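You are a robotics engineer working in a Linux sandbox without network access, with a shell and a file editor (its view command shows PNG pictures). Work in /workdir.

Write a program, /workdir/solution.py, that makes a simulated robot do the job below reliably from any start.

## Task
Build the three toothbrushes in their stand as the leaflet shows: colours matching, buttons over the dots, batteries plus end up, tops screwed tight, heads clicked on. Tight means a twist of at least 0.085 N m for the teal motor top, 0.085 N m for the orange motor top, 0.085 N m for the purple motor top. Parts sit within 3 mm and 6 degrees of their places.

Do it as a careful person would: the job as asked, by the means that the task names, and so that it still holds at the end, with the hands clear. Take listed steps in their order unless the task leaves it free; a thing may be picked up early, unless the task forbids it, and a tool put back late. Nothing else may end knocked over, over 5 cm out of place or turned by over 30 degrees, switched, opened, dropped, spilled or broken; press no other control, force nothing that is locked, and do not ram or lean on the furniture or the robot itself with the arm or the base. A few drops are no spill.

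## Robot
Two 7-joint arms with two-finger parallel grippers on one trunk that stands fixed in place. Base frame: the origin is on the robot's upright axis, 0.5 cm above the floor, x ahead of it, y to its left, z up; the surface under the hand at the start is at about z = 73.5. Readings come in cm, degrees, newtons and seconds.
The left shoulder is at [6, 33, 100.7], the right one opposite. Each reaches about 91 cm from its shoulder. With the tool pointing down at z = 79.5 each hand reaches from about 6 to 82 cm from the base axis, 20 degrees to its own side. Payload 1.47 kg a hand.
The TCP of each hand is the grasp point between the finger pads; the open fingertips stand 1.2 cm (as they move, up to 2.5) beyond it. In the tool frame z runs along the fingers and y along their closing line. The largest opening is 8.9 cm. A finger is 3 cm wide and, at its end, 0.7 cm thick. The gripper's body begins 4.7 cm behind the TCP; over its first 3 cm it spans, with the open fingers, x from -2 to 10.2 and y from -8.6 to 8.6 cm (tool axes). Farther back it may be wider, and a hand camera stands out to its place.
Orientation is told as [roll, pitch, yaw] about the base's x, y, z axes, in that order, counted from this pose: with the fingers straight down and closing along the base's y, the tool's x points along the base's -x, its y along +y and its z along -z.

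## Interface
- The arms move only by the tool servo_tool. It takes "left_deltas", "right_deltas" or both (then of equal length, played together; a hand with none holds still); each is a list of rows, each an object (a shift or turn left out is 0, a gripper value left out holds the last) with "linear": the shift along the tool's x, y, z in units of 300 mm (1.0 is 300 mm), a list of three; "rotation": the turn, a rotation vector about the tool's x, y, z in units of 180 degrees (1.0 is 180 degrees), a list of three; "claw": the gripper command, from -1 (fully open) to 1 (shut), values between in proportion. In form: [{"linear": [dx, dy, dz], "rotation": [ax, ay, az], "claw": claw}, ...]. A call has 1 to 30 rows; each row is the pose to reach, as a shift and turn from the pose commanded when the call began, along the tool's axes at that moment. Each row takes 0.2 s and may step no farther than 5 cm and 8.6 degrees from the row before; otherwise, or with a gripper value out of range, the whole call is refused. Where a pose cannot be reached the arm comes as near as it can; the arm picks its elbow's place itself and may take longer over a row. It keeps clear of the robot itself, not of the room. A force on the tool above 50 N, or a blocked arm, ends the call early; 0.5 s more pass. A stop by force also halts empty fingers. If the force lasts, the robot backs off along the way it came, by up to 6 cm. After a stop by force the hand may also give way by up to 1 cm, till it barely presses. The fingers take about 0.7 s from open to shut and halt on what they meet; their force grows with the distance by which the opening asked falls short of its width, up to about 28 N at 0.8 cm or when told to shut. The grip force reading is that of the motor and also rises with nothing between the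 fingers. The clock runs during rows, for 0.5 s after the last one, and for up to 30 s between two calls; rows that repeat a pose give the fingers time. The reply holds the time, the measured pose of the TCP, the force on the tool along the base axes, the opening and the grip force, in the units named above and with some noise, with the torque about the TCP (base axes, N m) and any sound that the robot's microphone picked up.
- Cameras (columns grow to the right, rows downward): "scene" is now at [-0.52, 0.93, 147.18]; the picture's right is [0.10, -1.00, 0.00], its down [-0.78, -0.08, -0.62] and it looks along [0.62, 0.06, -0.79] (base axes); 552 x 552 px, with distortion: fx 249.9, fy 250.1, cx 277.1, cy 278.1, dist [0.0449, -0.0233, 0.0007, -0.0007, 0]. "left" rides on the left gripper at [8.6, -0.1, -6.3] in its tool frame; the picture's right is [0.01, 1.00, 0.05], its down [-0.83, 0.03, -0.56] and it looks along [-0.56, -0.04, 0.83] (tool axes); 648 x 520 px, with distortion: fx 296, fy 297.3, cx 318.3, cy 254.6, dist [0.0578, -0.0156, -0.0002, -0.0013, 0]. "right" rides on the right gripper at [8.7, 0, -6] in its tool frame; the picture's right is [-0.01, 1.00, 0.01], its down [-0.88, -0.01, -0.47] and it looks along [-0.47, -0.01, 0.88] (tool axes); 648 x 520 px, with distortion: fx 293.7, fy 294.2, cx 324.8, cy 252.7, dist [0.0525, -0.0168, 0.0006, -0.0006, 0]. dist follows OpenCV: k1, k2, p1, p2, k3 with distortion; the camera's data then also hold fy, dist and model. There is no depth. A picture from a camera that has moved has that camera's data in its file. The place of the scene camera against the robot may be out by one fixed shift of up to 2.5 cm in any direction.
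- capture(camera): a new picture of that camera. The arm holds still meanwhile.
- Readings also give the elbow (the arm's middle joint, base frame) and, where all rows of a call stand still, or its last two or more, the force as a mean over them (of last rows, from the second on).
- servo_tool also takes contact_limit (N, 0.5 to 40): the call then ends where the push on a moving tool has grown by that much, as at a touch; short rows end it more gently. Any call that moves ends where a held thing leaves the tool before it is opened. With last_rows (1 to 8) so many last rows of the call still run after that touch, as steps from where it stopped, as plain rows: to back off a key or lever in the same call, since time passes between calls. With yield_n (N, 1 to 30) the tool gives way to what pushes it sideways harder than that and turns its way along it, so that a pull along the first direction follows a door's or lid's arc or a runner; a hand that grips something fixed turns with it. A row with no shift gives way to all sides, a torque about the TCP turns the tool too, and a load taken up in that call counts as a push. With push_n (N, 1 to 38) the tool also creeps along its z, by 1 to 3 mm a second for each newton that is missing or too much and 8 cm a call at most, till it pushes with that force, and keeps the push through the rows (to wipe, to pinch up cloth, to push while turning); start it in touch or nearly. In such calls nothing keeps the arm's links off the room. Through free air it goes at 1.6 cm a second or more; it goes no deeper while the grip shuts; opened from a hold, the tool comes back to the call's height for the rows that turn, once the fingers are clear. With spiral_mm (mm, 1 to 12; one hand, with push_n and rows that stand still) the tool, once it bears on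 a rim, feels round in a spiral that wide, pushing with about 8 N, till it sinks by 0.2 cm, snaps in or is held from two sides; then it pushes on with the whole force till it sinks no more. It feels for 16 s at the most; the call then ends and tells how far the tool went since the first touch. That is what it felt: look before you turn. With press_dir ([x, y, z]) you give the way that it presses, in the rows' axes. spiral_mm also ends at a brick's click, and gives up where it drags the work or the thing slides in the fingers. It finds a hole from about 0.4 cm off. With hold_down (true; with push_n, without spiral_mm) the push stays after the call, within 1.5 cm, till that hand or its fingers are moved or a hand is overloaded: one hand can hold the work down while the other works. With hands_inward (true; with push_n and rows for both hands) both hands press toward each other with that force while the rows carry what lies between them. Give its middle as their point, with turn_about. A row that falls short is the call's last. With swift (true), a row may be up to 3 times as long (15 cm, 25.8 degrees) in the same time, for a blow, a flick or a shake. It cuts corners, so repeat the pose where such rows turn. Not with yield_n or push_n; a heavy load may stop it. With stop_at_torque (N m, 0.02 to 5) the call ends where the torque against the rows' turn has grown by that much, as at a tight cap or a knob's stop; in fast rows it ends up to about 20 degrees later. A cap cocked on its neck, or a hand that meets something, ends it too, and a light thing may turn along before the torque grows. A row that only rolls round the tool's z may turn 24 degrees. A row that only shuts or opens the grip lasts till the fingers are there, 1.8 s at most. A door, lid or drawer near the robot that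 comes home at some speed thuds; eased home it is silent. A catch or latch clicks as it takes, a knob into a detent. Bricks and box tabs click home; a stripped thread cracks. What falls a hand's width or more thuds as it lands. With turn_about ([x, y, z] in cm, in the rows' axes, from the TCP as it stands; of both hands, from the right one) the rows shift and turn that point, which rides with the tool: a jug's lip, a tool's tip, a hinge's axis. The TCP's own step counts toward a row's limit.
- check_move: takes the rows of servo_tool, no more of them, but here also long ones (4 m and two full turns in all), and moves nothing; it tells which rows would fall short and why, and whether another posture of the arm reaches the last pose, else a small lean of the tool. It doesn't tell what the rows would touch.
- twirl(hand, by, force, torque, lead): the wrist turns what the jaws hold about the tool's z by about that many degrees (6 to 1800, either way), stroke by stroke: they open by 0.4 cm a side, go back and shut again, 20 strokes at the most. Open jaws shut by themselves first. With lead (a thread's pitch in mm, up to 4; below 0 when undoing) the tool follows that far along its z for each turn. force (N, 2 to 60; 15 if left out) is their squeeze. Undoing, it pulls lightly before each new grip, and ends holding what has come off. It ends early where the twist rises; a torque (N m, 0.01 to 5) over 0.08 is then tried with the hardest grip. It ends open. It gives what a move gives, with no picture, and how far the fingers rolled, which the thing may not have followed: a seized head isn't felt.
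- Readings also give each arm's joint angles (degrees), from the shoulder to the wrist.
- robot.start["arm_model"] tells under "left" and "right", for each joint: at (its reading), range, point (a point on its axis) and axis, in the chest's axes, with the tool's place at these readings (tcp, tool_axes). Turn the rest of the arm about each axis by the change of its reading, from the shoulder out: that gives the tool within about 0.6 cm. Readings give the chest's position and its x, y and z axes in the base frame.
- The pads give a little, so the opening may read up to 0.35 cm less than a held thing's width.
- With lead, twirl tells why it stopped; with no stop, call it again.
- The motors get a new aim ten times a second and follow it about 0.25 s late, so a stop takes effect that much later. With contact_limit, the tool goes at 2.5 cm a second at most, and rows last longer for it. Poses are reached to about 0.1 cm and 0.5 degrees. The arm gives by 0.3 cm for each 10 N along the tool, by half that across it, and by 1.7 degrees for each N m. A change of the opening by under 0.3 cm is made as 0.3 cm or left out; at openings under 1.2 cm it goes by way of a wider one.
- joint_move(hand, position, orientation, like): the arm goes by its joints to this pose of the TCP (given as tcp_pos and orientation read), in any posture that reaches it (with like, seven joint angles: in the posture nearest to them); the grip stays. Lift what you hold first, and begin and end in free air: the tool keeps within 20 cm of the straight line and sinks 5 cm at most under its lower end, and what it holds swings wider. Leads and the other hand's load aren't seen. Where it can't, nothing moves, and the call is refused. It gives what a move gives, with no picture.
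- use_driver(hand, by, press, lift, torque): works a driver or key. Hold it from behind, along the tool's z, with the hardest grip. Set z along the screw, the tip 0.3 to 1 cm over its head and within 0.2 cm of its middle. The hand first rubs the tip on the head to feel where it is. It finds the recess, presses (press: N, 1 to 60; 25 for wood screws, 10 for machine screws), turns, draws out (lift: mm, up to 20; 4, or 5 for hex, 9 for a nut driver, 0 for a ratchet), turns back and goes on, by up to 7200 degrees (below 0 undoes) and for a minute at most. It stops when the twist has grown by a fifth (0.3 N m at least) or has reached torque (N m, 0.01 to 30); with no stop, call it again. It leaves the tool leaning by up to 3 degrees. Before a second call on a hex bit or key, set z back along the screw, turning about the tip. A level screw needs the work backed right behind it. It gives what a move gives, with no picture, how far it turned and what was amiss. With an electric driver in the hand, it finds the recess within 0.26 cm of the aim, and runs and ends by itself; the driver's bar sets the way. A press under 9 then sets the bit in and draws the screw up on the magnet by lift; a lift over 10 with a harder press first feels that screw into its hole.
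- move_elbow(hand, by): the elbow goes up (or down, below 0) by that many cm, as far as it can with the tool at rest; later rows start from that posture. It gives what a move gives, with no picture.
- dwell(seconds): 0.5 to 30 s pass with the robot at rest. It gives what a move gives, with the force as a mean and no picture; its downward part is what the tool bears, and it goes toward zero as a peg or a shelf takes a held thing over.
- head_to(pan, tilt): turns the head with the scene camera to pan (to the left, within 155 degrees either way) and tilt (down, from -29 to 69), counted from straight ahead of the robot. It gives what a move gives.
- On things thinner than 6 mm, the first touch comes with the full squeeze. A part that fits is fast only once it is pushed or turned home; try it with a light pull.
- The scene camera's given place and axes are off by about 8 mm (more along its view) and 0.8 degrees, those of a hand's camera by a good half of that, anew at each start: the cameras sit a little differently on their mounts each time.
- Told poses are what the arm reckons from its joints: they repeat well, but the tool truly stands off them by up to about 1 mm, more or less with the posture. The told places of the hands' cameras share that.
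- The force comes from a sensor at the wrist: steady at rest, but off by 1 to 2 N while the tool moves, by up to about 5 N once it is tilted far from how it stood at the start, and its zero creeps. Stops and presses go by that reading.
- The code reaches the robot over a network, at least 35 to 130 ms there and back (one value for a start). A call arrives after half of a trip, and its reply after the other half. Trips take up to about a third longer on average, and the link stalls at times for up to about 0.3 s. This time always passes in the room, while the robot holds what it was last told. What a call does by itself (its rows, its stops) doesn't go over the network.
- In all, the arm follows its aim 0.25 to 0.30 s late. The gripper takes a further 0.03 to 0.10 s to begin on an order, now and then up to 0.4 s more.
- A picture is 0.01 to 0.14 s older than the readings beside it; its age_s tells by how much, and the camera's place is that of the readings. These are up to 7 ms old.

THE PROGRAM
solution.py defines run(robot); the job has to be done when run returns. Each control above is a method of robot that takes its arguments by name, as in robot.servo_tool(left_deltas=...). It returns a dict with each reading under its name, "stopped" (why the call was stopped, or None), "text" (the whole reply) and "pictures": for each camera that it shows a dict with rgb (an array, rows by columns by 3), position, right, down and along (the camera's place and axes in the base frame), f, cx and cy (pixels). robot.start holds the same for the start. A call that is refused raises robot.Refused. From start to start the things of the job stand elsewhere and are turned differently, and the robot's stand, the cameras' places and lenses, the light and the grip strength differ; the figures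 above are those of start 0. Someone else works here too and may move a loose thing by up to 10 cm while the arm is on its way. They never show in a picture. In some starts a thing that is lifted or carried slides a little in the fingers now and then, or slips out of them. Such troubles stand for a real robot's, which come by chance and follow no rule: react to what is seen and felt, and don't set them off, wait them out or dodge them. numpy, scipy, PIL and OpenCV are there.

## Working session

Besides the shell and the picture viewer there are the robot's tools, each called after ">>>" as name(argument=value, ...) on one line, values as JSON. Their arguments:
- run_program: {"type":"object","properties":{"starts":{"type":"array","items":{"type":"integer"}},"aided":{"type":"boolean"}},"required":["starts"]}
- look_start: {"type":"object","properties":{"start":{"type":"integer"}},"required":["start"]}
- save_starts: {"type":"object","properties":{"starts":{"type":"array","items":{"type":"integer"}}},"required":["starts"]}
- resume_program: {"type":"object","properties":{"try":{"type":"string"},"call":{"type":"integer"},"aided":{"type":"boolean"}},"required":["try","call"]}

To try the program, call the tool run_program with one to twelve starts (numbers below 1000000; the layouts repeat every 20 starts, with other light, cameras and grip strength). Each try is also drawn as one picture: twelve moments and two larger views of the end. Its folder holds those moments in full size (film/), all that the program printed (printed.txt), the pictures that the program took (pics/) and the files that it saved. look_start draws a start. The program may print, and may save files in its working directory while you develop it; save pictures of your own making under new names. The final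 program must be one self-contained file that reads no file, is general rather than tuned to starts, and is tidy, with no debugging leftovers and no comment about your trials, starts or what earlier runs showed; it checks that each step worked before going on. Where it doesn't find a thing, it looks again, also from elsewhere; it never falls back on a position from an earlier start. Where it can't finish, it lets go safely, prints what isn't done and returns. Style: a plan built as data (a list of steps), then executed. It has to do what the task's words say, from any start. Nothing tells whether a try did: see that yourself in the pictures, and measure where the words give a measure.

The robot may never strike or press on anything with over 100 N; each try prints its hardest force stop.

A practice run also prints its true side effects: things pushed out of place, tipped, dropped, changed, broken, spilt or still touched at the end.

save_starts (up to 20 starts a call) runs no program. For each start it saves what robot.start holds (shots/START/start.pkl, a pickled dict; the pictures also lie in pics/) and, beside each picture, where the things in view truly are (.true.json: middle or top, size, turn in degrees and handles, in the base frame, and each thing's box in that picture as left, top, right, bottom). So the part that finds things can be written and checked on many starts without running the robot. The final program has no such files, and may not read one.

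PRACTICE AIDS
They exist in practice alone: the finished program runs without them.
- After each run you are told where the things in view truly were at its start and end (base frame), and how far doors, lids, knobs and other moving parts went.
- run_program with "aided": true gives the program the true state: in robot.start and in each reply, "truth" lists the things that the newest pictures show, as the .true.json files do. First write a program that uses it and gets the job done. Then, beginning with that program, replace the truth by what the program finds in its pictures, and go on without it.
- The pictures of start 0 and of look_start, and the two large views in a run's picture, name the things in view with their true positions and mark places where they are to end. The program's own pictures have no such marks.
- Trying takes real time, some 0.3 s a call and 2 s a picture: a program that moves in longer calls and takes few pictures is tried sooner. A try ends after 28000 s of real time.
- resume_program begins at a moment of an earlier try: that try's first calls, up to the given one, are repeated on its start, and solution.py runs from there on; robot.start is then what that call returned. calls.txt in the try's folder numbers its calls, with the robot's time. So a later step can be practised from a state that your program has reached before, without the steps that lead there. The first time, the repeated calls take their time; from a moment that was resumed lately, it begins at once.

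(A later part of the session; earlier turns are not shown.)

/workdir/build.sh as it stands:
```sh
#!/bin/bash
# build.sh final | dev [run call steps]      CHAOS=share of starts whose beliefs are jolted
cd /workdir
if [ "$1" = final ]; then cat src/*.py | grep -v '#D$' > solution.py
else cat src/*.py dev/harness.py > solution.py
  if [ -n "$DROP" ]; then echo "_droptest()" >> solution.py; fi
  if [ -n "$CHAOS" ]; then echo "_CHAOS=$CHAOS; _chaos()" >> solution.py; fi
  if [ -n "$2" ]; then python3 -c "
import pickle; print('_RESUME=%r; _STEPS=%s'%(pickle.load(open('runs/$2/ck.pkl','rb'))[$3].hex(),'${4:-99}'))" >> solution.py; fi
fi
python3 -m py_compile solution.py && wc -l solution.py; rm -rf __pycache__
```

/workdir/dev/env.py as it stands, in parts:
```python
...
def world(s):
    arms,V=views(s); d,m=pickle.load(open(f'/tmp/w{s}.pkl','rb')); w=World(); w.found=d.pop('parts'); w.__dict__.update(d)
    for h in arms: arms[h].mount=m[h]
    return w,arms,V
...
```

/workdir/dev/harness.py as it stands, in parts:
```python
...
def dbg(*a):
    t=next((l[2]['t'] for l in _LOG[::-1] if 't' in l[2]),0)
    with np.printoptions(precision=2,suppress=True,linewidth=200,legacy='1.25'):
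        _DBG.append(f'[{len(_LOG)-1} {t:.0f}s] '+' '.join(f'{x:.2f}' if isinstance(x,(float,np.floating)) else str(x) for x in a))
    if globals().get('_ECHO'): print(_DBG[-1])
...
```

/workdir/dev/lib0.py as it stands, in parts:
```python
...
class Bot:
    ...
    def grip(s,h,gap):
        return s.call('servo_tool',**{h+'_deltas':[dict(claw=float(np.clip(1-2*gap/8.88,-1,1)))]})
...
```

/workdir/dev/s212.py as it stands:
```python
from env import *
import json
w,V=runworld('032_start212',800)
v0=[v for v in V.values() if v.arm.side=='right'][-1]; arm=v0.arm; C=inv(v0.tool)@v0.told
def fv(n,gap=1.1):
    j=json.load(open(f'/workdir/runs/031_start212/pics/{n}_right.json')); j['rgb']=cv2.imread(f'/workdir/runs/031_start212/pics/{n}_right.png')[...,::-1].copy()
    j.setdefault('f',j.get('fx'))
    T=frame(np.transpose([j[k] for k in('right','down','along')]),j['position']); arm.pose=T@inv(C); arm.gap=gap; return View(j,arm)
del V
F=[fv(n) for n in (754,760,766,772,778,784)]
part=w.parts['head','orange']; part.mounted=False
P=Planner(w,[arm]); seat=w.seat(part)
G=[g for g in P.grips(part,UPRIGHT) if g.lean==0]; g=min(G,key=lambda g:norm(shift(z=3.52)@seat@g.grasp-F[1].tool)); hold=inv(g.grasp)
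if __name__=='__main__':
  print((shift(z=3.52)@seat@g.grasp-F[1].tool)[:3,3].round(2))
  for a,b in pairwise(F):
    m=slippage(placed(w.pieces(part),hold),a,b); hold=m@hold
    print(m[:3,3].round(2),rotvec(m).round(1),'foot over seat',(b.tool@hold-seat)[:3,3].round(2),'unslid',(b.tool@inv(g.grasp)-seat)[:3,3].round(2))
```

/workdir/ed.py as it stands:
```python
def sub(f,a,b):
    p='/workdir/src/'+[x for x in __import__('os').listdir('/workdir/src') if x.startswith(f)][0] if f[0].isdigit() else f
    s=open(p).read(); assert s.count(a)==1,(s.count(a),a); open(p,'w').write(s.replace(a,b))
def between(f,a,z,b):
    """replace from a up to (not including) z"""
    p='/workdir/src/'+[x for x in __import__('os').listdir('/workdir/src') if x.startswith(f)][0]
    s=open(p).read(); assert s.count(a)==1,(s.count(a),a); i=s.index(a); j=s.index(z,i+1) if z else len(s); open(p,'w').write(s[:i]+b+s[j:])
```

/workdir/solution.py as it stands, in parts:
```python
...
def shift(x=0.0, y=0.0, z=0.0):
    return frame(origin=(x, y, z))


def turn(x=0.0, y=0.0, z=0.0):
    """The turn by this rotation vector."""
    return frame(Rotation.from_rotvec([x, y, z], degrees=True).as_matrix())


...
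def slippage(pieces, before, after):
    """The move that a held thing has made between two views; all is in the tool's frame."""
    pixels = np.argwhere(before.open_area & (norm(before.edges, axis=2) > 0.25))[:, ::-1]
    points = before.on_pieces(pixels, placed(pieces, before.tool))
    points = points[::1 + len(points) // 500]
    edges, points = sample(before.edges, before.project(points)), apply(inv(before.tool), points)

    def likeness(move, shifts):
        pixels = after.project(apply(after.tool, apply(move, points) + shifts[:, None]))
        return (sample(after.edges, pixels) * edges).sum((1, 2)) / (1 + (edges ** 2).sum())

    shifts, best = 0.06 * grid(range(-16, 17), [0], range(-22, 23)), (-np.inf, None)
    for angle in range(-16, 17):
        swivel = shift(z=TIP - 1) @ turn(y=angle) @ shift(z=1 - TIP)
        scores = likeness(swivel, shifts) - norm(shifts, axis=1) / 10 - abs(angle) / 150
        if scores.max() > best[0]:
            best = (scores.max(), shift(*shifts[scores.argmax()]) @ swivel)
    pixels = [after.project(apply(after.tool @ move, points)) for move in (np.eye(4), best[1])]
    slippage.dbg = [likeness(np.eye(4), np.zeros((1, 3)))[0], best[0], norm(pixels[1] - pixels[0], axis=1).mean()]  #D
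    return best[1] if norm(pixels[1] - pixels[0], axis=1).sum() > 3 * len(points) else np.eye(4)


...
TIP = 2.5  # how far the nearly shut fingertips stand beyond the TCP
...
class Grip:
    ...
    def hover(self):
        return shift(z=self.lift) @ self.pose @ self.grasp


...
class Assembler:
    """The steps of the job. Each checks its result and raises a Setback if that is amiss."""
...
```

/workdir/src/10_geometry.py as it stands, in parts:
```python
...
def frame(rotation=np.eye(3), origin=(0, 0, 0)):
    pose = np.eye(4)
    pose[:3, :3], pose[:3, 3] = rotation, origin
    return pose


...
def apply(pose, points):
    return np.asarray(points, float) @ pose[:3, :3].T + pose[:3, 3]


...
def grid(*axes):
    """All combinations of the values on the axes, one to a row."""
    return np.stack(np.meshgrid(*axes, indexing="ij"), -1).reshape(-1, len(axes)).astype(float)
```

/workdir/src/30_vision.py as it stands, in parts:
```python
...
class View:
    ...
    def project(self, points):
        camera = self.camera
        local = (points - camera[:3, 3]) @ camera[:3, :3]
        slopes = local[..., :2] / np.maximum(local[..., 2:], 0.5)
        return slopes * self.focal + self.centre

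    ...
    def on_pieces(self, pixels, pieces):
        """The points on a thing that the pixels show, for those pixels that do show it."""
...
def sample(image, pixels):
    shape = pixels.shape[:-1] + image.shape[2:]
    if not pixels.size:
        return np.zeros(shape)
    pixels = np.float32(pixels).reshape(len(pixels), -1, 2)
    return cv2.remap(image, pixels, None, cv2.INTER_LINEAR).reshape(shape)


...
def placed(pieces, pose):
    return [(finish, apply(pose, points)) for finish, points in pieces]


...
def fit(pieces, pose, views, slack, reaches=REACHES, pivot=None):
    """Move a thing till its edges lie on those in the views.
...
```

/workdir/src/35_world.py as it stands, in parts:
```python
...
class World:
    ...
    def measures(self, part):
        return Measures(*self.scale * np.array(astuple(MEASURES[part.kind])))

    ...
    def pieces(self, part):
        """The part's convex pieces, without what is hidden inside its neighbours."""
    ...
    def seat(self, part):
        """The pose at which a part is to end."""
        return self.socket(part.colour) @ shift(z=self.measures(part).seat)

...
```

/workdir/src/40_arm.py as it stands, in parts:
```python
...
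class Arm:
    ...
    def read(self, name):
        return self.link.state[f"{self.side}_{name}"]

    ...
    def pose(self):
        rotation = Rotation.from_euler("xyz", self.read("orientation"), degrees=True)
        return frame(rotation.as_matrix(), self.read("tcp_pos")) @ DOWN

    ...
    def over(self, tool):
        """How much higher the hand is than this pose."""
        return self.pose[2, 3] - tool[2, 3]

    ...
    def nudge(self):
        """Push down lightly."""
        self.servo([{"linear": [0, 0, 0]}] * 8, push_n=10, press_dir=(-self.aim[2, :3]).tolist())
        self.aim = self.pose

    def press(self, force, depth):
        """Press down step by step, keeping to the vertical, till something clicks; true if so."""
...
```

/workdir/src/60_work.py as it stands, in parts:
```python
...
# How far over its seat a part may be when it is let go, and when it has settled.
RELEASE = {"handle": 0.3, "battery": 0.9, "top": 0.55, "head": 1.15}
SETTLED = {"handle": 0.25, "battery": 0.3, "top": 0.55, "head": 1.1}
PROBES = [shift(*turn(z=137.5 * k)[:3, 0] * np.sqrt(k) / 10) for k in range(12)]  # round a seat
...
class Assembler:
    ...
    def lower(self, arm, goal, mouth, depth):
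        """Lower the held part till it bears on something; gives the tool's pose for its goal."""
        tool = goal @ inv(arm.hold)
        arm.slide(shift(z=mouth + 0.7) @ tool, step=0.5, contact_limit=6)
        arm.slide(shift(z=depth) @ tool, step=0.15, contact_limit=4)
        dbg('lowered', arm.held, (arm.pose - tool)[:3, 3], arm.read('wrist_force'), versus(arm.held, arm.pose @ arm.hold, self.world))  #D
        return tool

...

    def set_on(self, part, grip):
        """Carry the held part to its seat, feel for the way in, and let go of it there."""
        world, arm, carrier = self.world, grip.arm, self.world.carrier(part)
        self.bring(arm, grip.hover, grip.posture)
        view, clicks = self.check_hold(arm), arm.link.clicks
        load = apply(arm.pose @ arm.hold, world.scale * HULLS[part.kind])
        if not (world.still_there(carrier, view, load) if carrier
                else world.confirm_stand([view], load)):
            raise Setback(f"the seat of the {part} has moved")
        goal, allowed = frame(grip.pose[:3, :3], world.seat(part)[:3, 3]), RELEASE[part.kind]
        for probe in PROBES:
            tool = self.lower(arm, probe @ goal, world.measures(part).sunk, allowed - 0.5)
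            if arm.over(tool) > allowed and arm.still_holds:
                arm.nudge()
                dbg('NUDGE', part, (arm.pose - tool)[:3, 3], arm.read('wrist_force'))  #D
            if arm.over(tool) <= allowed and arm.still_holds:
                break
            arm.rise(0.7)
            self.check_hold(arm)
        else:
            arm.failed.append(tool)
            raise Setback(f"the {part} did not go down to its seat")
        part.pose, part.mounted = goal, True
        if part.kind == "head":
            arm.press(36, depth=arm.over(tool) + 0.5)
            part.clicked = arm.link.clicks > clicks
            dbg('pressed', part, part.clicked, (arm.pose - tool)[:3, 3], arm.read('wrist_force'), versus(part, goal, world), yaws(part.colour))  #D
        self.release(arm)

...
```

```bash
cd /workdir && python3 - <<'E'
from ed import *
sub('60','''    def set_on(self, part, grip):
''','''    def goes_down(self, arm, tool):
        """Push the held part if it has stopped short; true if it is on its way into its seat."""
        touch, allowed = arm.over(tool), RELEASE[arm.held.kind]
        if touch > allowed and arm.still_holds:
            if arm.held.kind == "head":  # a tight fit, but it gives only if it is on its pin
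                arm.press(20, depth=0.5)
                allowed = max(allowed, touch - 0.3)
            else:
                arm.nudge()
            dbg('NUDGE', arm.held, (arm.pose - tool)[:3, 3], arm.read('wrist_force'))  #D
        return arm.over(tool) <= allowed and arm.still_holds

    def set_on(self, part, grip):
''')
sub('60','''        goal, allowed = frame(grip.pose[:3, :3], world.seat(part)[:3, 3]), RELEASE[part.kind]
        for probe in PROBES:
            tool = self.lower(arm, probe @ goal, world.measures(part).sunk, allowed - 0.5)
            if arm.over(tool) > allowed and arm.still_holds:
                arm.nudge()
                dbg('NUDGE', part, (arm.pose - tool)[:3, 3], arm.read('wrist_force'))  #D
            if arm.over(tool) <= allowed and arm.still_holds:
                break
''','''        goal, depth = frame(grip.pose[:3, :3], world.seat(part)[:3, 3]), RELEASE[part.kind] - 0.5
        for probe in PROBES:
            tool = self.lower(arm, probe @ goal, world.measures(part).sunk, depth)
            if self.goes_down(arm, tool):
                break
''')
sub('60','''            arm.press(36, depth=arm.over(tool) + 0.5)
            part.clicked = arm.link.clicks > clicks
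''','''            part.clicked = arm.link.clicks > clicks or arm.press(36, depth=arm.over(tool) + 0.5)
''')
sub('60','"top": 0.55, "head": 1.15}','"top": 0.55, "head": 0.95}')
E
cat > dev/sl2.py <<'E'
from s212 import *
def land(pieces,before,after):
    pixels = np.argwhere(before.open_area & (norm(before.edges, axis=2) > 0.25))[:, ::-1]
    points = before.on_pieces(pixels, placed(pieces, before.tool)); points = points[::1 + len(points) // 500]
    edges, points = sample(before.edges, before.project(points)), apply(inv(before.tool), points)
    def likeness(shifts):
        return (sample(after.edges, after.project(apply(after.tool, points + shifts[:, None]))) * edges).sum((1, 2)) / (1 + (edges ** 2).sum())
    xs=np.arange(-4,7)*.06
    for z in np.arange(-1,7)*.1: print(f'z{z:5.2f}',' '.join(f'{100*s:3.0f}' for s in likeness(grid(xs,[0],[z]))))
    print('      ',' '.join(f'{100*x:3.0f}' for x in xs))
land(placed(w.pieces(part),hold),F[0],F[1])
print(fit(w.pieces(part),F[1].tool@hold,[F[1]],np.array([0.02,0.02,1,0,0,0]))[:3,3]-(F[1].tool@hold)[:3,3])
E
./py sl2.py
```

```text
z-0.10  20  19  19  20  23  27  34  42  52  61  69
z 0.00  17  19  22  27  35  43  51  62  71  75  70
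z 0.10  22  29  37  44  52  61  71  77  71  61  53
z 0.20  38  45  52  60  70  75  70  62  54  47  41
z 0.30  52  60  68  70  67  61  54  49  42  36  32
z 0.40  65  65  62  58  54  49  43  37  33  31  29
z 0.50  57  54  51  48  43  39  35  32  31  31  30
z 0.60  48  44  41  38  36  34  32  32  32  31  30
       -24 -18 -12  -6   0   6  12  18  24  30  36
[-0.   -0.01 -0.24]
```

```bash
cd /workdir && python3 - <<'E'
from ed import *
sub('30','''    for angle in range(-16, 17):
        swivel = shift(z=TIP - 1) @ turn(y=angle) @ shift(z=1 - TIP)
        scores = likeness(swivel, shifts) - norm(shifts, axis=1) / 10 - abs(angle) / 150
''','''    aside = [norm(np.cross(shifts, view.tool[2, :3]), axis=1) for view in (before, after)]
    doubts = norm(shifts, axis=1) / 20 + np.minimum(*aside) / 3  # things slide with their weight
    for angle in range(-16, 17):
        swivel = shift(z=TIP - 1) @ turn(y=angle) @ shift(z=1 - TIP)
        scores = likeness(swivel, shifts) - doubts - abs(angle) / 100
''')
E
./py s212.py | head -3
cat >> dev/harness.py <<'E'
def _holdtest():
    pick=Assembler.pick
    def _pick(a,part,grip):
        r=np.random.default_rng(len(_LOG)); d=np.zeros(3)
        if not getattr(part,'_jolted',0) and part.standing and (part.kind=='head' or r.random()<.4):
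            part._jolted=1; k=r.integers(3) if part.kind=='head' else 0
            if k!=1: d[2]=r.uniform(.25,.7)
            if k: d+=r.uniform(.28,.42)*(grip.hover[:3,0]*[1,1,0])*r.choice([-1,1])
            dbg('HOLDJOLT',part,d)
        pick(a,part,replace(grip,pose=shift(*d)@grip.pose))
    Assembler.pick=_pick
    _p=print
    globals().update(print=lambda t,*a:None if t.startswith('Could') else _p(t[:80]))
E
./build.sh dev && echo "_holdtest()" >> solution.py
```

```text
[-0.06 -0.04 -0.01]
[-0.03  0.    0.24] [0. 1. 0.] foot over seat [ 0.14 -0.01  3.3 ] unslid [0.04 0.   3.53]
[0. 0. 0.] [0. 0. 0.] foot over seat [-0.11 -0.    1.08] unslid [-0.22  0.01  1.31]
1989 solution.py
```

>>> run_program(starts=[232,223,224,237,236,233], aided=true)

```text
start 232: the program ran to its end; ended at 1566 s after 933 calls; force stops 0; side effects: none; picture: runs/033_start232/film.png
truly, at the start (base frame, cm): toothbrush stand middle [51.8, -1.4, 75.3], turned -96.0 degrees; teal toothbrush handle middle [32.8, 0.7, 77.3], turned -66.0 degrees; toothbrush battery middle [67.5, 20.2, 76.0], turned -65.0 degrees; orange toothbrush handle middle [40.3, 1.2, 77.3], turned -71.0 degrees; toothbrush battery middle [35.5, 25.0, 76.0], turned -123.0 degrees; purple toothbrush handle middle [64.9, 6.8, 77.3], turned -8.0 degrees; toothbrush battery middle [53.8, 32.2, 76.0], turned -47.0 degrees; teal motor top middle [58.7, -15.5, 74.6], turned 140.0 degrees; teal brush head middle [58.9, -27.2, 78.2], turned -114.0 degrees; orange motor top middle [46.1, -43.4, 74.6], turned 68.0 degrees; orange brush head middle [58.4, -36.1, 78.2], turned -95.0 degrees; purple motor top middle [37.9, -6.0, 74.6], turned 157.0 degrees; purple brush head middle [59.4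, -30.5, 78.2], turned -55.0 degrees; battery block middle [59.4, 23.9, 76.0], turned -107.0 degrees; peg block middle [58.1, -32.7, 74.6], turned -91.0 degrees
truly, at the end (base frame, cm): toothbrush stand middle [51.7, -1.8, 75.3], turned -95.0 degrees; teal toothbrush handle middle [52.8, 6.0, 79.0], turned -96.0 degrees; orange toothbrush handle middle [52.2, -1.8, 79.0], turned -96.0 degrees; purple toothbrush handle middle [51.3, -9.7, 79.0], turned -94.0 degrees; toothbrush battery middle [51.3, -9.7, 81.5], turned -49.0 degrees; teal motor top middle [52.8, 6.0, 84.9], turned -99.0 degrees; teal brush head middle [52.6, 6.0, 89.9], turned -95.0 degrees; orange motor top middle [52.2, -1.9, 84.9], turned -28.0 degrees; orange brush head middle [51.9, -1.8, 89.9], turned -95.0 degrees; purple motor top middle [51.3, -9.7, 84.9], turned 20.0 degrees; purple brush head middle [51.1, -9.7, 89.9], turned -95.0 degrees; peg block middle [58.1, -32.7, 74.6], turned -91.0 degrees; battery block middle [59.4, 23.9, 76.0], turned -107.0 degrees
All done.

start 223: the program ran to its end; ended at 1848 s after 1207 calls; force stops 0; side effects: none; picture: runs/033_start223/film.png
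truly, at the start (base frame, cm): toothbrush stand middle [53.3, -8.6, 75.1], turned -14.0 degrees; teal toothbrush handle middle [52.0, 13.5, 76.8], turned -5.0 degrees; toothbrush battery middle [77.3, 26.4, 75.7], turned 139.0 degrees; orange toothbrush handle middle [48.1, 34.2, 76.8], turned 156.0 degrees; toothbrush battery middle [45.7, 19.0, 75.7], turned -175.0 degrees; purple toothbrush handle middle [76.2, 22.0, 76.8], turned -155.0 degrees; toothbrush battery middle [71.4, 10.8, 75.7], turned 158.0 degrees; teal motor top middle [39.6, -35.0, 74.4], turned 174.0 degrees; teal brush head middle [60.9, -21.0, 77.7], turned -126.0 degrees; orange motor top middle [45.0, -28.3, 74.5], turned 148.0 degrees; orange brush head middle [59.6, -25.0, 77.7], turned -128.0 degrees; purple motor top middle [76.5, -11.7, 74.5], turned 142.0 degrees; purple brush head middle [55.7, -28.7, 77.7], turned -127.0 degrees; peg block middle [58.8, -27.0, 74.5], turned -123.0 degrees; battery block middle [65.7, 21.7, 74.2], turned -54.0 degrees
truly, at the end (base frame, cm): toothbrush stand middle [53.2, -8.4, 75.1], turned -15.0 degrees; teal toothbrush handle middle [46.6, -6.2, 78.4], turned -19.0 degrees; orange toothbrush handle middle [53.4, -8.1, 78.4], turned -17.0 degrees; purple toothbrush handle middle [60.2, -10.0, 78.4], turned -16.0 degrees; teal motor top middle [46.6, -6.2, 83.7], turned 133.0 degrees; teal brush head middle [43.5, -8.6, 75.1], turned 0.0 degrees; orange motor top middle [53.4, -8.1, 83.7], turned 137.0 degrees; orange brush head middle [53.3, -8.3, 88.2], turned -16.0 degrees; purple motor top middle [60.2, -10.0, 83.7], turned -149.0 degrees; purple brush head middle [60.1, -10.2, 88.1], turned -16.0 degrees; peg block middle [58.8, -27.0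, 74.5], turned -123.0 degrees
Not done: set the teal brush's head on; click the teal brush's head home; see th

start 224: the program ran to its end; ended at 1184 s after 832 calls; force stops 0; side effects: none; picture: runs/033_start224/film.png
truly, at the start (base frame, cm): toothbrush stand middle [47.4, -4.5, 76.6], turned 101.0 degrees; teal toothbrush handle middle [63.2, -16.4, 78.6], turned 119.0 degrees; toothbrush battery middle [66.0, 0.4, 77.4], turned -125.0 degrees; orange toothbrush handle middle [50.9, 25.2, 78.6], turned -35.0 degrees; toothbrush battery middle [70.0, 23.7, 77.4], turned 94.0 degrees; purple toothbrush handle middle [61.6, 7.5, 78.6], turned 41.0 degrees; toothbrush battery middle [59.8, 36.3, 77.4], turned 87.0 degrees; teal motor top middle [42.2, -37.4, 75.9], turned 172.0 degrees; teal brush head middle [51.2, -24.5, 79.6], turned -87.0 degrees; orange motor top middle [44.6, -26.3, 75.9], turned 171.0 degrees; orange brush head middle [57.7, -34.5, 79.6], turned -36.0 degrees; purple motor top middle [71.9, -16.5, 75.9], turned -97.0 degrees; purple brush head middle [52.7, -29.8, 79.6], turned -69.0 degrees; peg block middle [54.8, -29.7, 76.0], turned -74.0 degrees; battery block middle [62.6, 22.9, 75.6], turned -65.0 degrees
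truly, at the end (base frame, cm): toothbrush stand middle [47.4, -4.4, 76.6], turned 101.0 degrees; teal toothbrush handle middle [59.5, 13.6, 76.0], turned 131.0 degrees; toothbrush battery middle [45.4, 3.3, 82.9], turned -145.0 degrees; orange toothbrush handle middle [47.0, -4.5, 80.3], turned 101.0 degrees; toothbrush battery middle [47.0, -4.4, 82.9], turned 94.0 degrees; purple toothbrush handle middle [45.4, 3.3, 80.3], turned 102.0 degrees; teal motor top middle [54.7, 9.4, 76.0], turned -50.0 degrees; teal brush head middle [51.2, -24.5, 79.6], turned -87.0 degrees; orange motor top middle [44.6, -26.3, 75.9], turned 170.0 degrees; orange brush head middle [57.7, -34.5, 79.6], turned -36.0 degrees; purple motor top middle [71.9, -16.5, 75.9], turned -97.0 degrees; purple brush head middle [52.7, -29.8, 79.6], turned -69.0 degrees; peg block middle [54.8, -29.7, 76.0], turned -74.0 degrees
Not done: set the teal brush's top on; screw the teal brush's top tight; turn th

start 237: the program ran to its end; ended at 1707 s after 1095 calls; force stops 0; side effects: none; picture: runs/033_start237/film.png
truly, at the start (base frame, cm): toothbrush stand middle [46.0, 7.0, 76.0], turned 175.0 degrees; teal toothbrush handle middle [47.6, -17.3, 77.8], turned -145.0 degrees; toothbrush battery middle [66.4, 32.8, 76.7], turned 12.0 degrees; orange toothbrush handle middle [49.2, 36.8, 77.8], turned -59.0 degrees; toothbrush battery middle [68.8, -6.9, 76.7], turned 126.0 degrees; purple toothbrush handle middle [33.2, 19.5, 77.8], turned -104.0 degrees; toothbrush battery middle [43.0, -1.0, 76.7], turned -132.0 degrees; teal motor top middle [53.5, -2.7, 75.5], turned 96.0 degrees; teal brush head middle [55.4, -21.7, 78.7], turned -73.0 degrees; orange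 motor top middle [33.7, -14.8, 75.4], turned -136.0 degrees; orange brush head middle [59.8, -24.6, 78.7], turned -55.0 degrees; purple motor top middle [41.5, -23.1, 75.5], turned 106.0 degrees; purple brush head middle [63.4, -30.9, 78.7], turned -29.0 degrees; battery block middle [61.3, 24.9, 75.2], turned -37.0 degrees; peg block middle [60.8, -25.6, 75.5], turned -55.0 degrees
truly, at the end (base frame, cm): toothbrush stand middle [45.8, 7.2, 76.0], turned 175.0 degrees; teal toothbrush handle middle [52.7, 6.2, 79.3], turned 174.0 degrees; orange toothbrush handle middle [45.8, 6.9, 79.3], turned 176.0 degrees; purple toothbrush handle middle [38.9, 7.5, 79.3], turned 176.0 degrees; teal motor top middle [52.7, 6.2, 84.6], turned 130.0 degrees; teal brush head middle [52.8, 6.4, 89.0], turned 175.0 degrees; orange motor top middle [45.8, 6.9, 84.6], turned 149.0 degrees; orange brush head middle [45.8, 7.1, 89.0], turned 174.0 degrees; purple motor top middle [38.9, 7.5, 84.6], turned 141.0 degrees; purple brush head middle [38.9, 7.7, 89.0], turned 175.0 degrees; peg block middle [60.8, -25.6, 75.5], turned -55.0 degrees; battery block middle [61.3, 24.9, 75.2], turned -37.0 degrees
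All done.

start 236: the program ran to its end; ended at 1428 s after 854 calls; force stops 0; side effects: none; picture: runs/033_start236/film.png
truly, at the start (base frame, cm): toothbrush stand middle [62.7, -0.9, 75.2], turned -60.0 degrees; teal toothbrush handle middle [40.7, 27.7, 76.9], turned 154.0 degrees; toothbrush battery middle [40.5, 15.2, 75.8], turned -16.0 degrees; orange toothbrush handle middle [42.7, 19.7, 76.9], turned 46.0 degrees; toothbrush battery middle [52.3, 11.3, 75.8], turned 13.0 degrees; purple toothbrush handle middle [63.4, 32.9, 76.9], turned -91.0 degrees; toothbrush battery middle [33.5, 26.4, 75.8], turned 89.0 degrees; teal motor top middle [55.7, -47.7, 74.6], turned -152.0 degrees; teal brush head middle [43.4, -14.7, 77.8], turned -50.0 degrees; orange motor top middle [66.0, -25.2, 74.6], turned 97.0 degrees; orange brush head middle [47.6, -21.3, 77.8], turned -28.0 degrees; purple motor top middle [46.7, 1.1, 74.6], turned 166.0 degrees; purple brush head middle [50.7, -23.5, 77.8], turned -71.0 degrees; battery block middle [57.5, 25.2, 75.8], turned -40.0 degrees; peg block middle [48.4, -19.9, 74.7], turned -64.0 degrees
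truly, at the end (base frame, cm): toothbrush stand middle [62.7, -0.9, 75.2], turned -60.0 degrees; teal toothbrush handle middle [59.5, 5.3, 78.4], turned -60.0 degrees; orange toothbrush handle middle [63.0, -0.7, 78.4], turned -60.0 degrees; purple toothbrush handle middle [66.5, -6.7, 78.4], turned -58.0 degrees; teal motor top middle [59.5, 5.3, 83.7], turned -40.0 degrees; teal brush head middle [59.4, 5.3, 88.0], turned -60.0 degrees; orange motor top middle [63.0, -0.7, 83.7], turned -57.0 degrees; orange brush head middle [62.9, -0.8, 88.0], turned -60.0 degrees; purple motor top middle [66.5, -6.7, 83.7], turned -53.0 degrees; purple brush head middle [66.3, -6.8, 88.0], turned -60.0 degrees; battery block middle [57.5, 25.2, 75.8], turned -40.0 degrees; peg block middle [48.4, -19.9, 74.7], turned -64.0 degrees
All done.

start 233: the program ran to its end; ended at 1731 s after 1074 calls; force stops 0; side effects: none; picture: runs/033_start233/film.png
truly, at the start (base frame, cm): toothbrush stand middle [49.6, -0.9, 76.2], turned 118.0 degrees; teal toothbrush handle middle [33.6, 22.6, 78.3], turned -104.0 degrees; toothbrush battery middle [38.1, 20.5, 77.0], turned -38.0 degrees; orange toothbrush handle middle [66.6, 3.7, 78.3], turned 90.0 degrees; toothbrush battery middle [45.5, 17.8, 77.0], turned 107.0 degrees; purple toothbrush handle middle [69.9, 21.6, 78.3], turned 158.0 degrees; toothbrush battery middle [53.6, 30.6, 77.0], turned 26.0 degrees; teal motor top middle [39.1, -20.1, 75.6], turned -148.0 degrees; teal brush head middle [72.8, -27.3, 79.2], turned -74.0 degrees; orange motor top middle [59.6, -38.1, 75.6], turned -159.0 degrees; orange brush head middle [69.7, -22.5, 79.2], turned -87.0 degrees; purple motor top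 middle [41.0, -27.7, 75.6], turned -128.0 degrees; purple brush head middle [71.6, -33.4, 79.2], turned -87.0 degrees; battery block middle [55.5, 20.2, 75.3], turned -60.0 degrees; peg block middle [72.2, -27.3, 75.6], turned -87.0 degrees
truly, at the end (base frame, cm): toothbrush stand middle [49.6, -1.0, 76.2], turned 118.0 degrees; teal toothbrush handle middle [53.0, -8.3, 80.0], turned 117.0 degrees; orange toothbrush handle middle [49.2, -1.2, 80.0], turned 117.0 degrees; purple toothbrush handle middle [45.4, 5.9, 80.0], turned 118.0 degrees; teal motor top middle [53.0, -8.3, 86.0], turned -164.0 degrees; teal brush head middle [53.2, -8.1, 91.0], turned 118.0 degrees; orange motor top middle [49.2, -1.2, 86.0], turned -2.0 degrees; orange brush head middle [49.4, -1.1, 91.0], turned 117.0 degrees; purple motor top middle [45.4, 5.9, 86.0], turned 1.0 degrees; purple brush head middle [45.6, 6.0, 91.0], turned 118.0 degrees; battery block middle [55.5, 20.2, 75.3], turned -60.0 degrees
All done.
```

```bash
cd /workdir; for s in 232 223 224 237 236 233; do echo "== $s"; grep "HOLDJOLT\|SETBACK\|pressed" runs/033_start$s/dbg.txt | sed "s/ brush's//" | cut -c1-72; done
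```

```text
== 232
[135 215s] HOLDJOLT orange handle [0.   0.   0.28]
[289 492s] HOLDJOLT purple battery [0.   0.   0.34]
[710 1230s] HOLDJOLT teal head [0.13 0.29 0.  ]
[740 1280s] pressed teal head True [-0.02 -0.    0.  ] [0.6, 0.6, 2.9] E
[755 1301s] HOLDJOLT orange head [-0.32  0.03  0.  ]
[796 1363s] pressed orange head True [-0.04 -0.04  0.06] [0.3, 0.5, 1.2]
[811 1388s] HOLDJOLT purple head [0.31 0.21 0.41]
[900 1515s] pressed purple head True [-0.09 -0.09  0.51] [0.9, 0.5, 0.8]
== 223
[156 235s] HOLDJOLT teal handle [0.   0.   0.64]
[242 375s] SETBACK the teal handle did not go down to its seat
[331 517s] HOLDJOLT orange battery [0.   0.   0.59]
[704 1149s] HOLDJOLT purple head [0.   0.   0.29]
[735 1196s] pressed purple head True [-0.02 -0.08  0.24] [0.7, -0.5, 0.5
[751 1223s] HOLDJOLT orange head [-0.23 -0.3   0.  ]
[829 1333s] pressed orange head False [ 0.01  0.01 -0.01] [-0.2, -0.4, 2
[838 1345s] SETBACK the orange head is not to be seen
[951 1506s] pressed orange head True [-0.01 -0.03  0.04] [0.3, -0.1, 0.8
[967 1531s] HOLDJOLT teal head [ 0.34 -0.21  0.  ]
[1081 1689s] pressed teal head False [-0.03 -0.1  -0.09] [0.7, -0.2, 1.8
[1090 1702s] SETBACK the teal head is not to be seen
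[1151 1772s] SETBACK no hand can take the teal head
[1171 1802s] SETBACK no hand can take the teal head
[1191 1832s] SETBACK no hand can take the teal head
== 224
[161 250s] HOLDJOLT purple handle [0.   0.   0.36]
[249 394s] SETBACK the purple handle did not go down to its seat
[310 494s] HOLDJOLT teal battery [0.  0.  0.5]
[495 795s] SETBACK the teal top did not go down to its seat
[544 868s] SETBACK the seat of the teal top has moved
[599 930s] SETBACK the stand is not where it seemed to be
[654 992s] SETBACK the stand is not where it seemed to be
[709 1049s] SETBACK the stand is not where it seemed to be
[764 1110s] SETBACK the stand is not where it seemed to be
[819 1170s] SETBACK the stand is not where it seemed to be
[829 1181s] SETBACK the arm stopped (left hand): the held thing left the
== 237
[126 195s] HOLDJOLT orange handle [0.   0.   0.34]
[212 328s] SETBACK the orange handle did not go down to its seat
[800 1291s] HOLDJOLT teal head [-0.31 -0.09  0.  ]
[910 1445s] pressed teal head True [-0.06 -0.11 -0.01] [-0.4, 0.7, 0.8] 
[926 1470s] HOLDJOLT orange head [0.24 0.17 0.  ]
[982 1552s] pressed orange head True [-0.11 -0.24 -0.18] [-0.6, 0.7, 0.8
[998 1575s] HOLDJOLT purple head [-0.19 -0.33  0.33]
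[1063 1666s] pressed purple head True [-0.11 -0.07  0.33] [-0.7, 1.2, 0.
== 236
[631 1100s] HOLDJOLT purple head [-0.34 -0.12  0.  ]
[719 1224s] pressed purple head True [-0.14  0.04 -0.15] [0.5, -0.4, 0.6
[734 1252s] HOLDJOLT orange head [0.   0.   0.64]
[769 1308s] pressed orange head True [-0.05  0.01  0.33] [0.2, -0.6, 0.5
[784 1329s] HOLDJOLT teal head [-0.26 -0.23  0.64]
[824 1385s] pressed teal head True [-0.1  -0.01  0.83] [0.4, -0.8, 0.9] 
== 233
[125 197s] HOLDJOLT orange handle [0.   0.   0.67]
[214 350s] SETBACK the orange handle did not go down to its seat
[795 1315s] HOLDJOLT teal head [0.   0.   0.36]
[823 1359s] pressed teal head True [-0.04 -0.02  0.35] [0.5, 0.6, 0.1] E
[839 1383s] HOLDJOLT orange head [0.   0.   0.37]
[849 1396s] SETBACK the arm stopped (right hand): the held thing left th
[996 1616s] pressed orange head True [-0.09  0.04 -0.02] [0.9, -0.1, -0.
[1012 1643s] HOLDJOLT purple head [0.   0.   0.29]
[1041 1692s] pressed purple head True [-0.07  0.06  0.29] [0.1, 0.7, -0.
```

```bash
cd /workdir && ./dg 033_start224 310 440 175 | sed "s/ brush's//" | grep -v "route\|there\|stand \|==" | head -32; echo ...; ./dg 033_start224 485 600 175 | sed "s/ brush's//" | tail -16
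```

```text
[310 494s] confirm teal battery 2 0.95 0.95  moved [ 0.01 -0.01 -0.  ] [0.   0.   1.93] ERR[ 0.02 -0.04 -0.06] tilt 0.0/0
[310 494s] HOLDJOLT teal battery [0.  0.  0.5]
[316 507s] gap teal battery 1.47 1.49 27.80 [0.1, -0.1, -0.1]
[318 508s] gripped ERR[ 0.02 -0.08  0.48] tilt 0.2/0
[323 514s] hold teal battery [0.76 0.76 0.  ] [0. 0. 0.] 0.00 before ERR[-0.04 -0.06  0.47] tilt 0.1/0 after ERR[-0.04 -0.06  0.47] tilt 0.1/0
[325 523s] lowered teal battery [ 0.04 -0.01  0.53] [-0.1, 0.4, 2.1] ERR[-0.01 -0.08  0.53] tilt 0.1/0
[334 534s] confirm teal battery 2 0.74 0.74  moved [ 0.11  0.06 -0.02] [ 0.01  0.   -0.05] ERR[ 0.07 -0.05 -0.01] tilt 0.0/0
[334 534s] inspect teal battery [ 0.04 -0.12 -0.02] [   0.01    0.   -165.05]
[340 543s] confirm orange battery 2 0.88 0.88  moved [-0.02 -0.03 -0.02] [ 0.    0.   -0.33] ERR[-0.02 -0.1  -0.06] tilt 0.0/0
[348 557s] gap orange battery 1.47 1.49 28.30 [-0.5, 0.0, 0.1]
[350 558s] gripped ERR[ 0.01 -0.08 -0.06] tilt 0.1/1
[355 564s] hold orange battery [0.86 0.86 0.  ] [0. 0. 0.] 0.00 before ERR[-0.01 -0.08 -0.02] tilt 0.2/1 after ERR[-0.01 -0.08 -0.02] tilt 0.2/1
[357 573s] lowered orange battery [ 0.02 -0.03  0.39] [0.1, 0.2, -0.4] ERR[ 0.   -0.01 -0.01] tilt 0.2/1
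[366 583s] confirm orange battery 2 0.80 0.80  moved [-0.02  0.07 -0.05] [-0.03 -0.02  0.37] ERR[-0.04  0.04 -0.05] tilt 0.0/0
[366 583s] inspect orange battery [ 0.07  0.   -0.05] [  -0.04    0.02 -104.63]
[372 593s] confirm purple battery 2 0.94 0.94  moved [ 0.06 -0.01 -0.01] [0.   0.   2.66] ERR[ 0.02 -0.01 -0.05] tilt 0.0/0
[381 610s] gap purple battery 1.47 1.49 27.60 [0.3, 0.4, 0.3]
[383 611s] gripped ERR[ 0.   -0.05 -0.06] tilt 0.0/0
[388 617s] hold purple battery [0.68 0.77 1.04] [0. 0. 0.] 0.00 before ERR[ 0.   -0.08 -0.08] tilt 0.1/0 after ERR[ 0.   -0.08 -0.08] tilt 0.1/0
[390 626s] lowered purple battery [0.04 0.02 0.4 ] [0.4, 0.2, 0.0] ERR[-0.05 -0.08 -0.1 ] tilt 0.1/0
[399 637s] confirm purple battery 2 0.78 0.78  moved [ 0.02 -0.05  0.  ] [-0.02 -0.06 -0.2 ] ERR[ 0.03 -0.03  0.  ] tilt 0.1/0
[399 637s] inspect purple battery [-0.05 -0.01  0.  ] [  -0.06   -0.03 -120.2 ]
[405 648s] confirm teal top 2 0.92 0.92  moved [ 0.05 -0.02 -0.01] [-0.    0.   -0.82] ERR[0.04 0.14 0.04] tilt 98.3/99
[412 658s] gap teal top 2.69 2.72 27.70 [0.0, -0.4, -1.0]
[414 660s] gripped ERR[0.01 0.03 0.04] tilt 98.1/99
[423 670s] SLID teal top [ 0.19  0.26 11.11] [-0.18  0.   -0.3 ] 0.00 before ERR[ 0.34 -0.03  0.43] tilt 0.1/2 after ERR[-0.01 -0.01  0.4 ] tilt 0.1/2
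[425 677s] lowered teal top [-0.03 -0.02  0.77] [-0.3, -0.8, -0.8] ERR[0.01 0.02 0.34] tilt 0.1/1
[426 680s] NUDGE teal top [ 0.04 -0.01  0.73] [-1.7, -1.7, 9.4]
[429 681s] hold teal top [0.67 0.7  1.06] [0. 0. 0.] 0.00 before ERR[-0.01 -0.07  0.4 ] tilt 0.1/0 after ERR[-0.01 -0.07  0.4 ] tilt 0.1/0
[431 687s] lowered teal top [ 0.06 -0.03  0.76] [1.2, -1.1, -1.7] ERR[-0.07 -0.02  0.31] tilt 0.4/1
[432 690s] NUDGE teal top [ 0.   -0.02  0.73] [0.5, -1.8, 9.3]
[435 692s] hold teal top [0.61 0.61 0.  ] [0. 0. 0.] 0.00 before ERR[-0.05 -0.    0.35] tilt 0.4/0 after ERR[-0.05 -0.    0.35] tilt 0.4/0
...
[492 793s] NUDGE teal top [-0.01 -0.2   0.7 ] [-2.3, -3.9, 9.3]
[495 795s] hold teal top [0.76 0.76 0.  ] [0. 0. 0.] 0.00 before ERR[-0.02 -0.02  0.34] tilt 0.7/1 after ERR[-0.02 -0.02  0.34] tilt 0.7/1
[495 795s] SETBACK the teal top did not go down to its seat
[509 816s] hold teal top [0.48 0.49 0.93] [0. 0. 0.] 0.00 before ERR[-0.08 -0.03  0.33] tilt 0.8/1 after ERR[-0.08 -0.03  0.33] tilt 0.8/1
[511 820s] lowered teal top [0.37 0.26 7.71] [-0.1, -0.8, -0.9] ERR[-0.03 -0.05  0.26] tilt 1.2/1
[520 833s] confirm teal top 2 0.23 0.23  moved [-0.9 -0.3 -0. ] [0.   0.   3.22] ERR[5.7  6.8  1.63] tilt 0.0/90
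[520 833s] search teal top 0 2 0.62 ERR[ 2.17  2.53 -0.08] tilt 98.3/90
[526 843s] confirm teal top 2 0.63 0.63  moved [-0.03  0.03 -0.03] [ 0.   0.  -1.2] ERR[ 2.18  2.52 -0.11] tilt 98.3/90
[526 843s] route teal top [(0.5, 'left', 75, True, array([ 48.53, -12.37]))]
[533 853s] there teal top False 0.71 ERR[ 2.18  2.52 -0.11] tilt 98.3/90
[535 858s] gap teal top 2.69 2.72 27.80 [0.2, -0.7, 0.0]
[537 859s] gripped ERR[ 2.33  2.47 -0.13] tilt 98.3/90
[544 868s] hold teal top [0.48 0.49 0.24] [0. 0. 0.] 0.00 before ERR[-0.26 -0.28  3.39] tilt 0.3/172 after ERR[-0.26 -0.28  3.39] tilt 0.3/172
[544 868s] there teal handle False 0.03 ERR[  0.43   0.33 -13.19] yaw -45.0 tilt 0.0/172
[544 868s] SETBACK the seat of the teal top has moved
[599 930s] SETBACK the stand is not where it seemed to be
```

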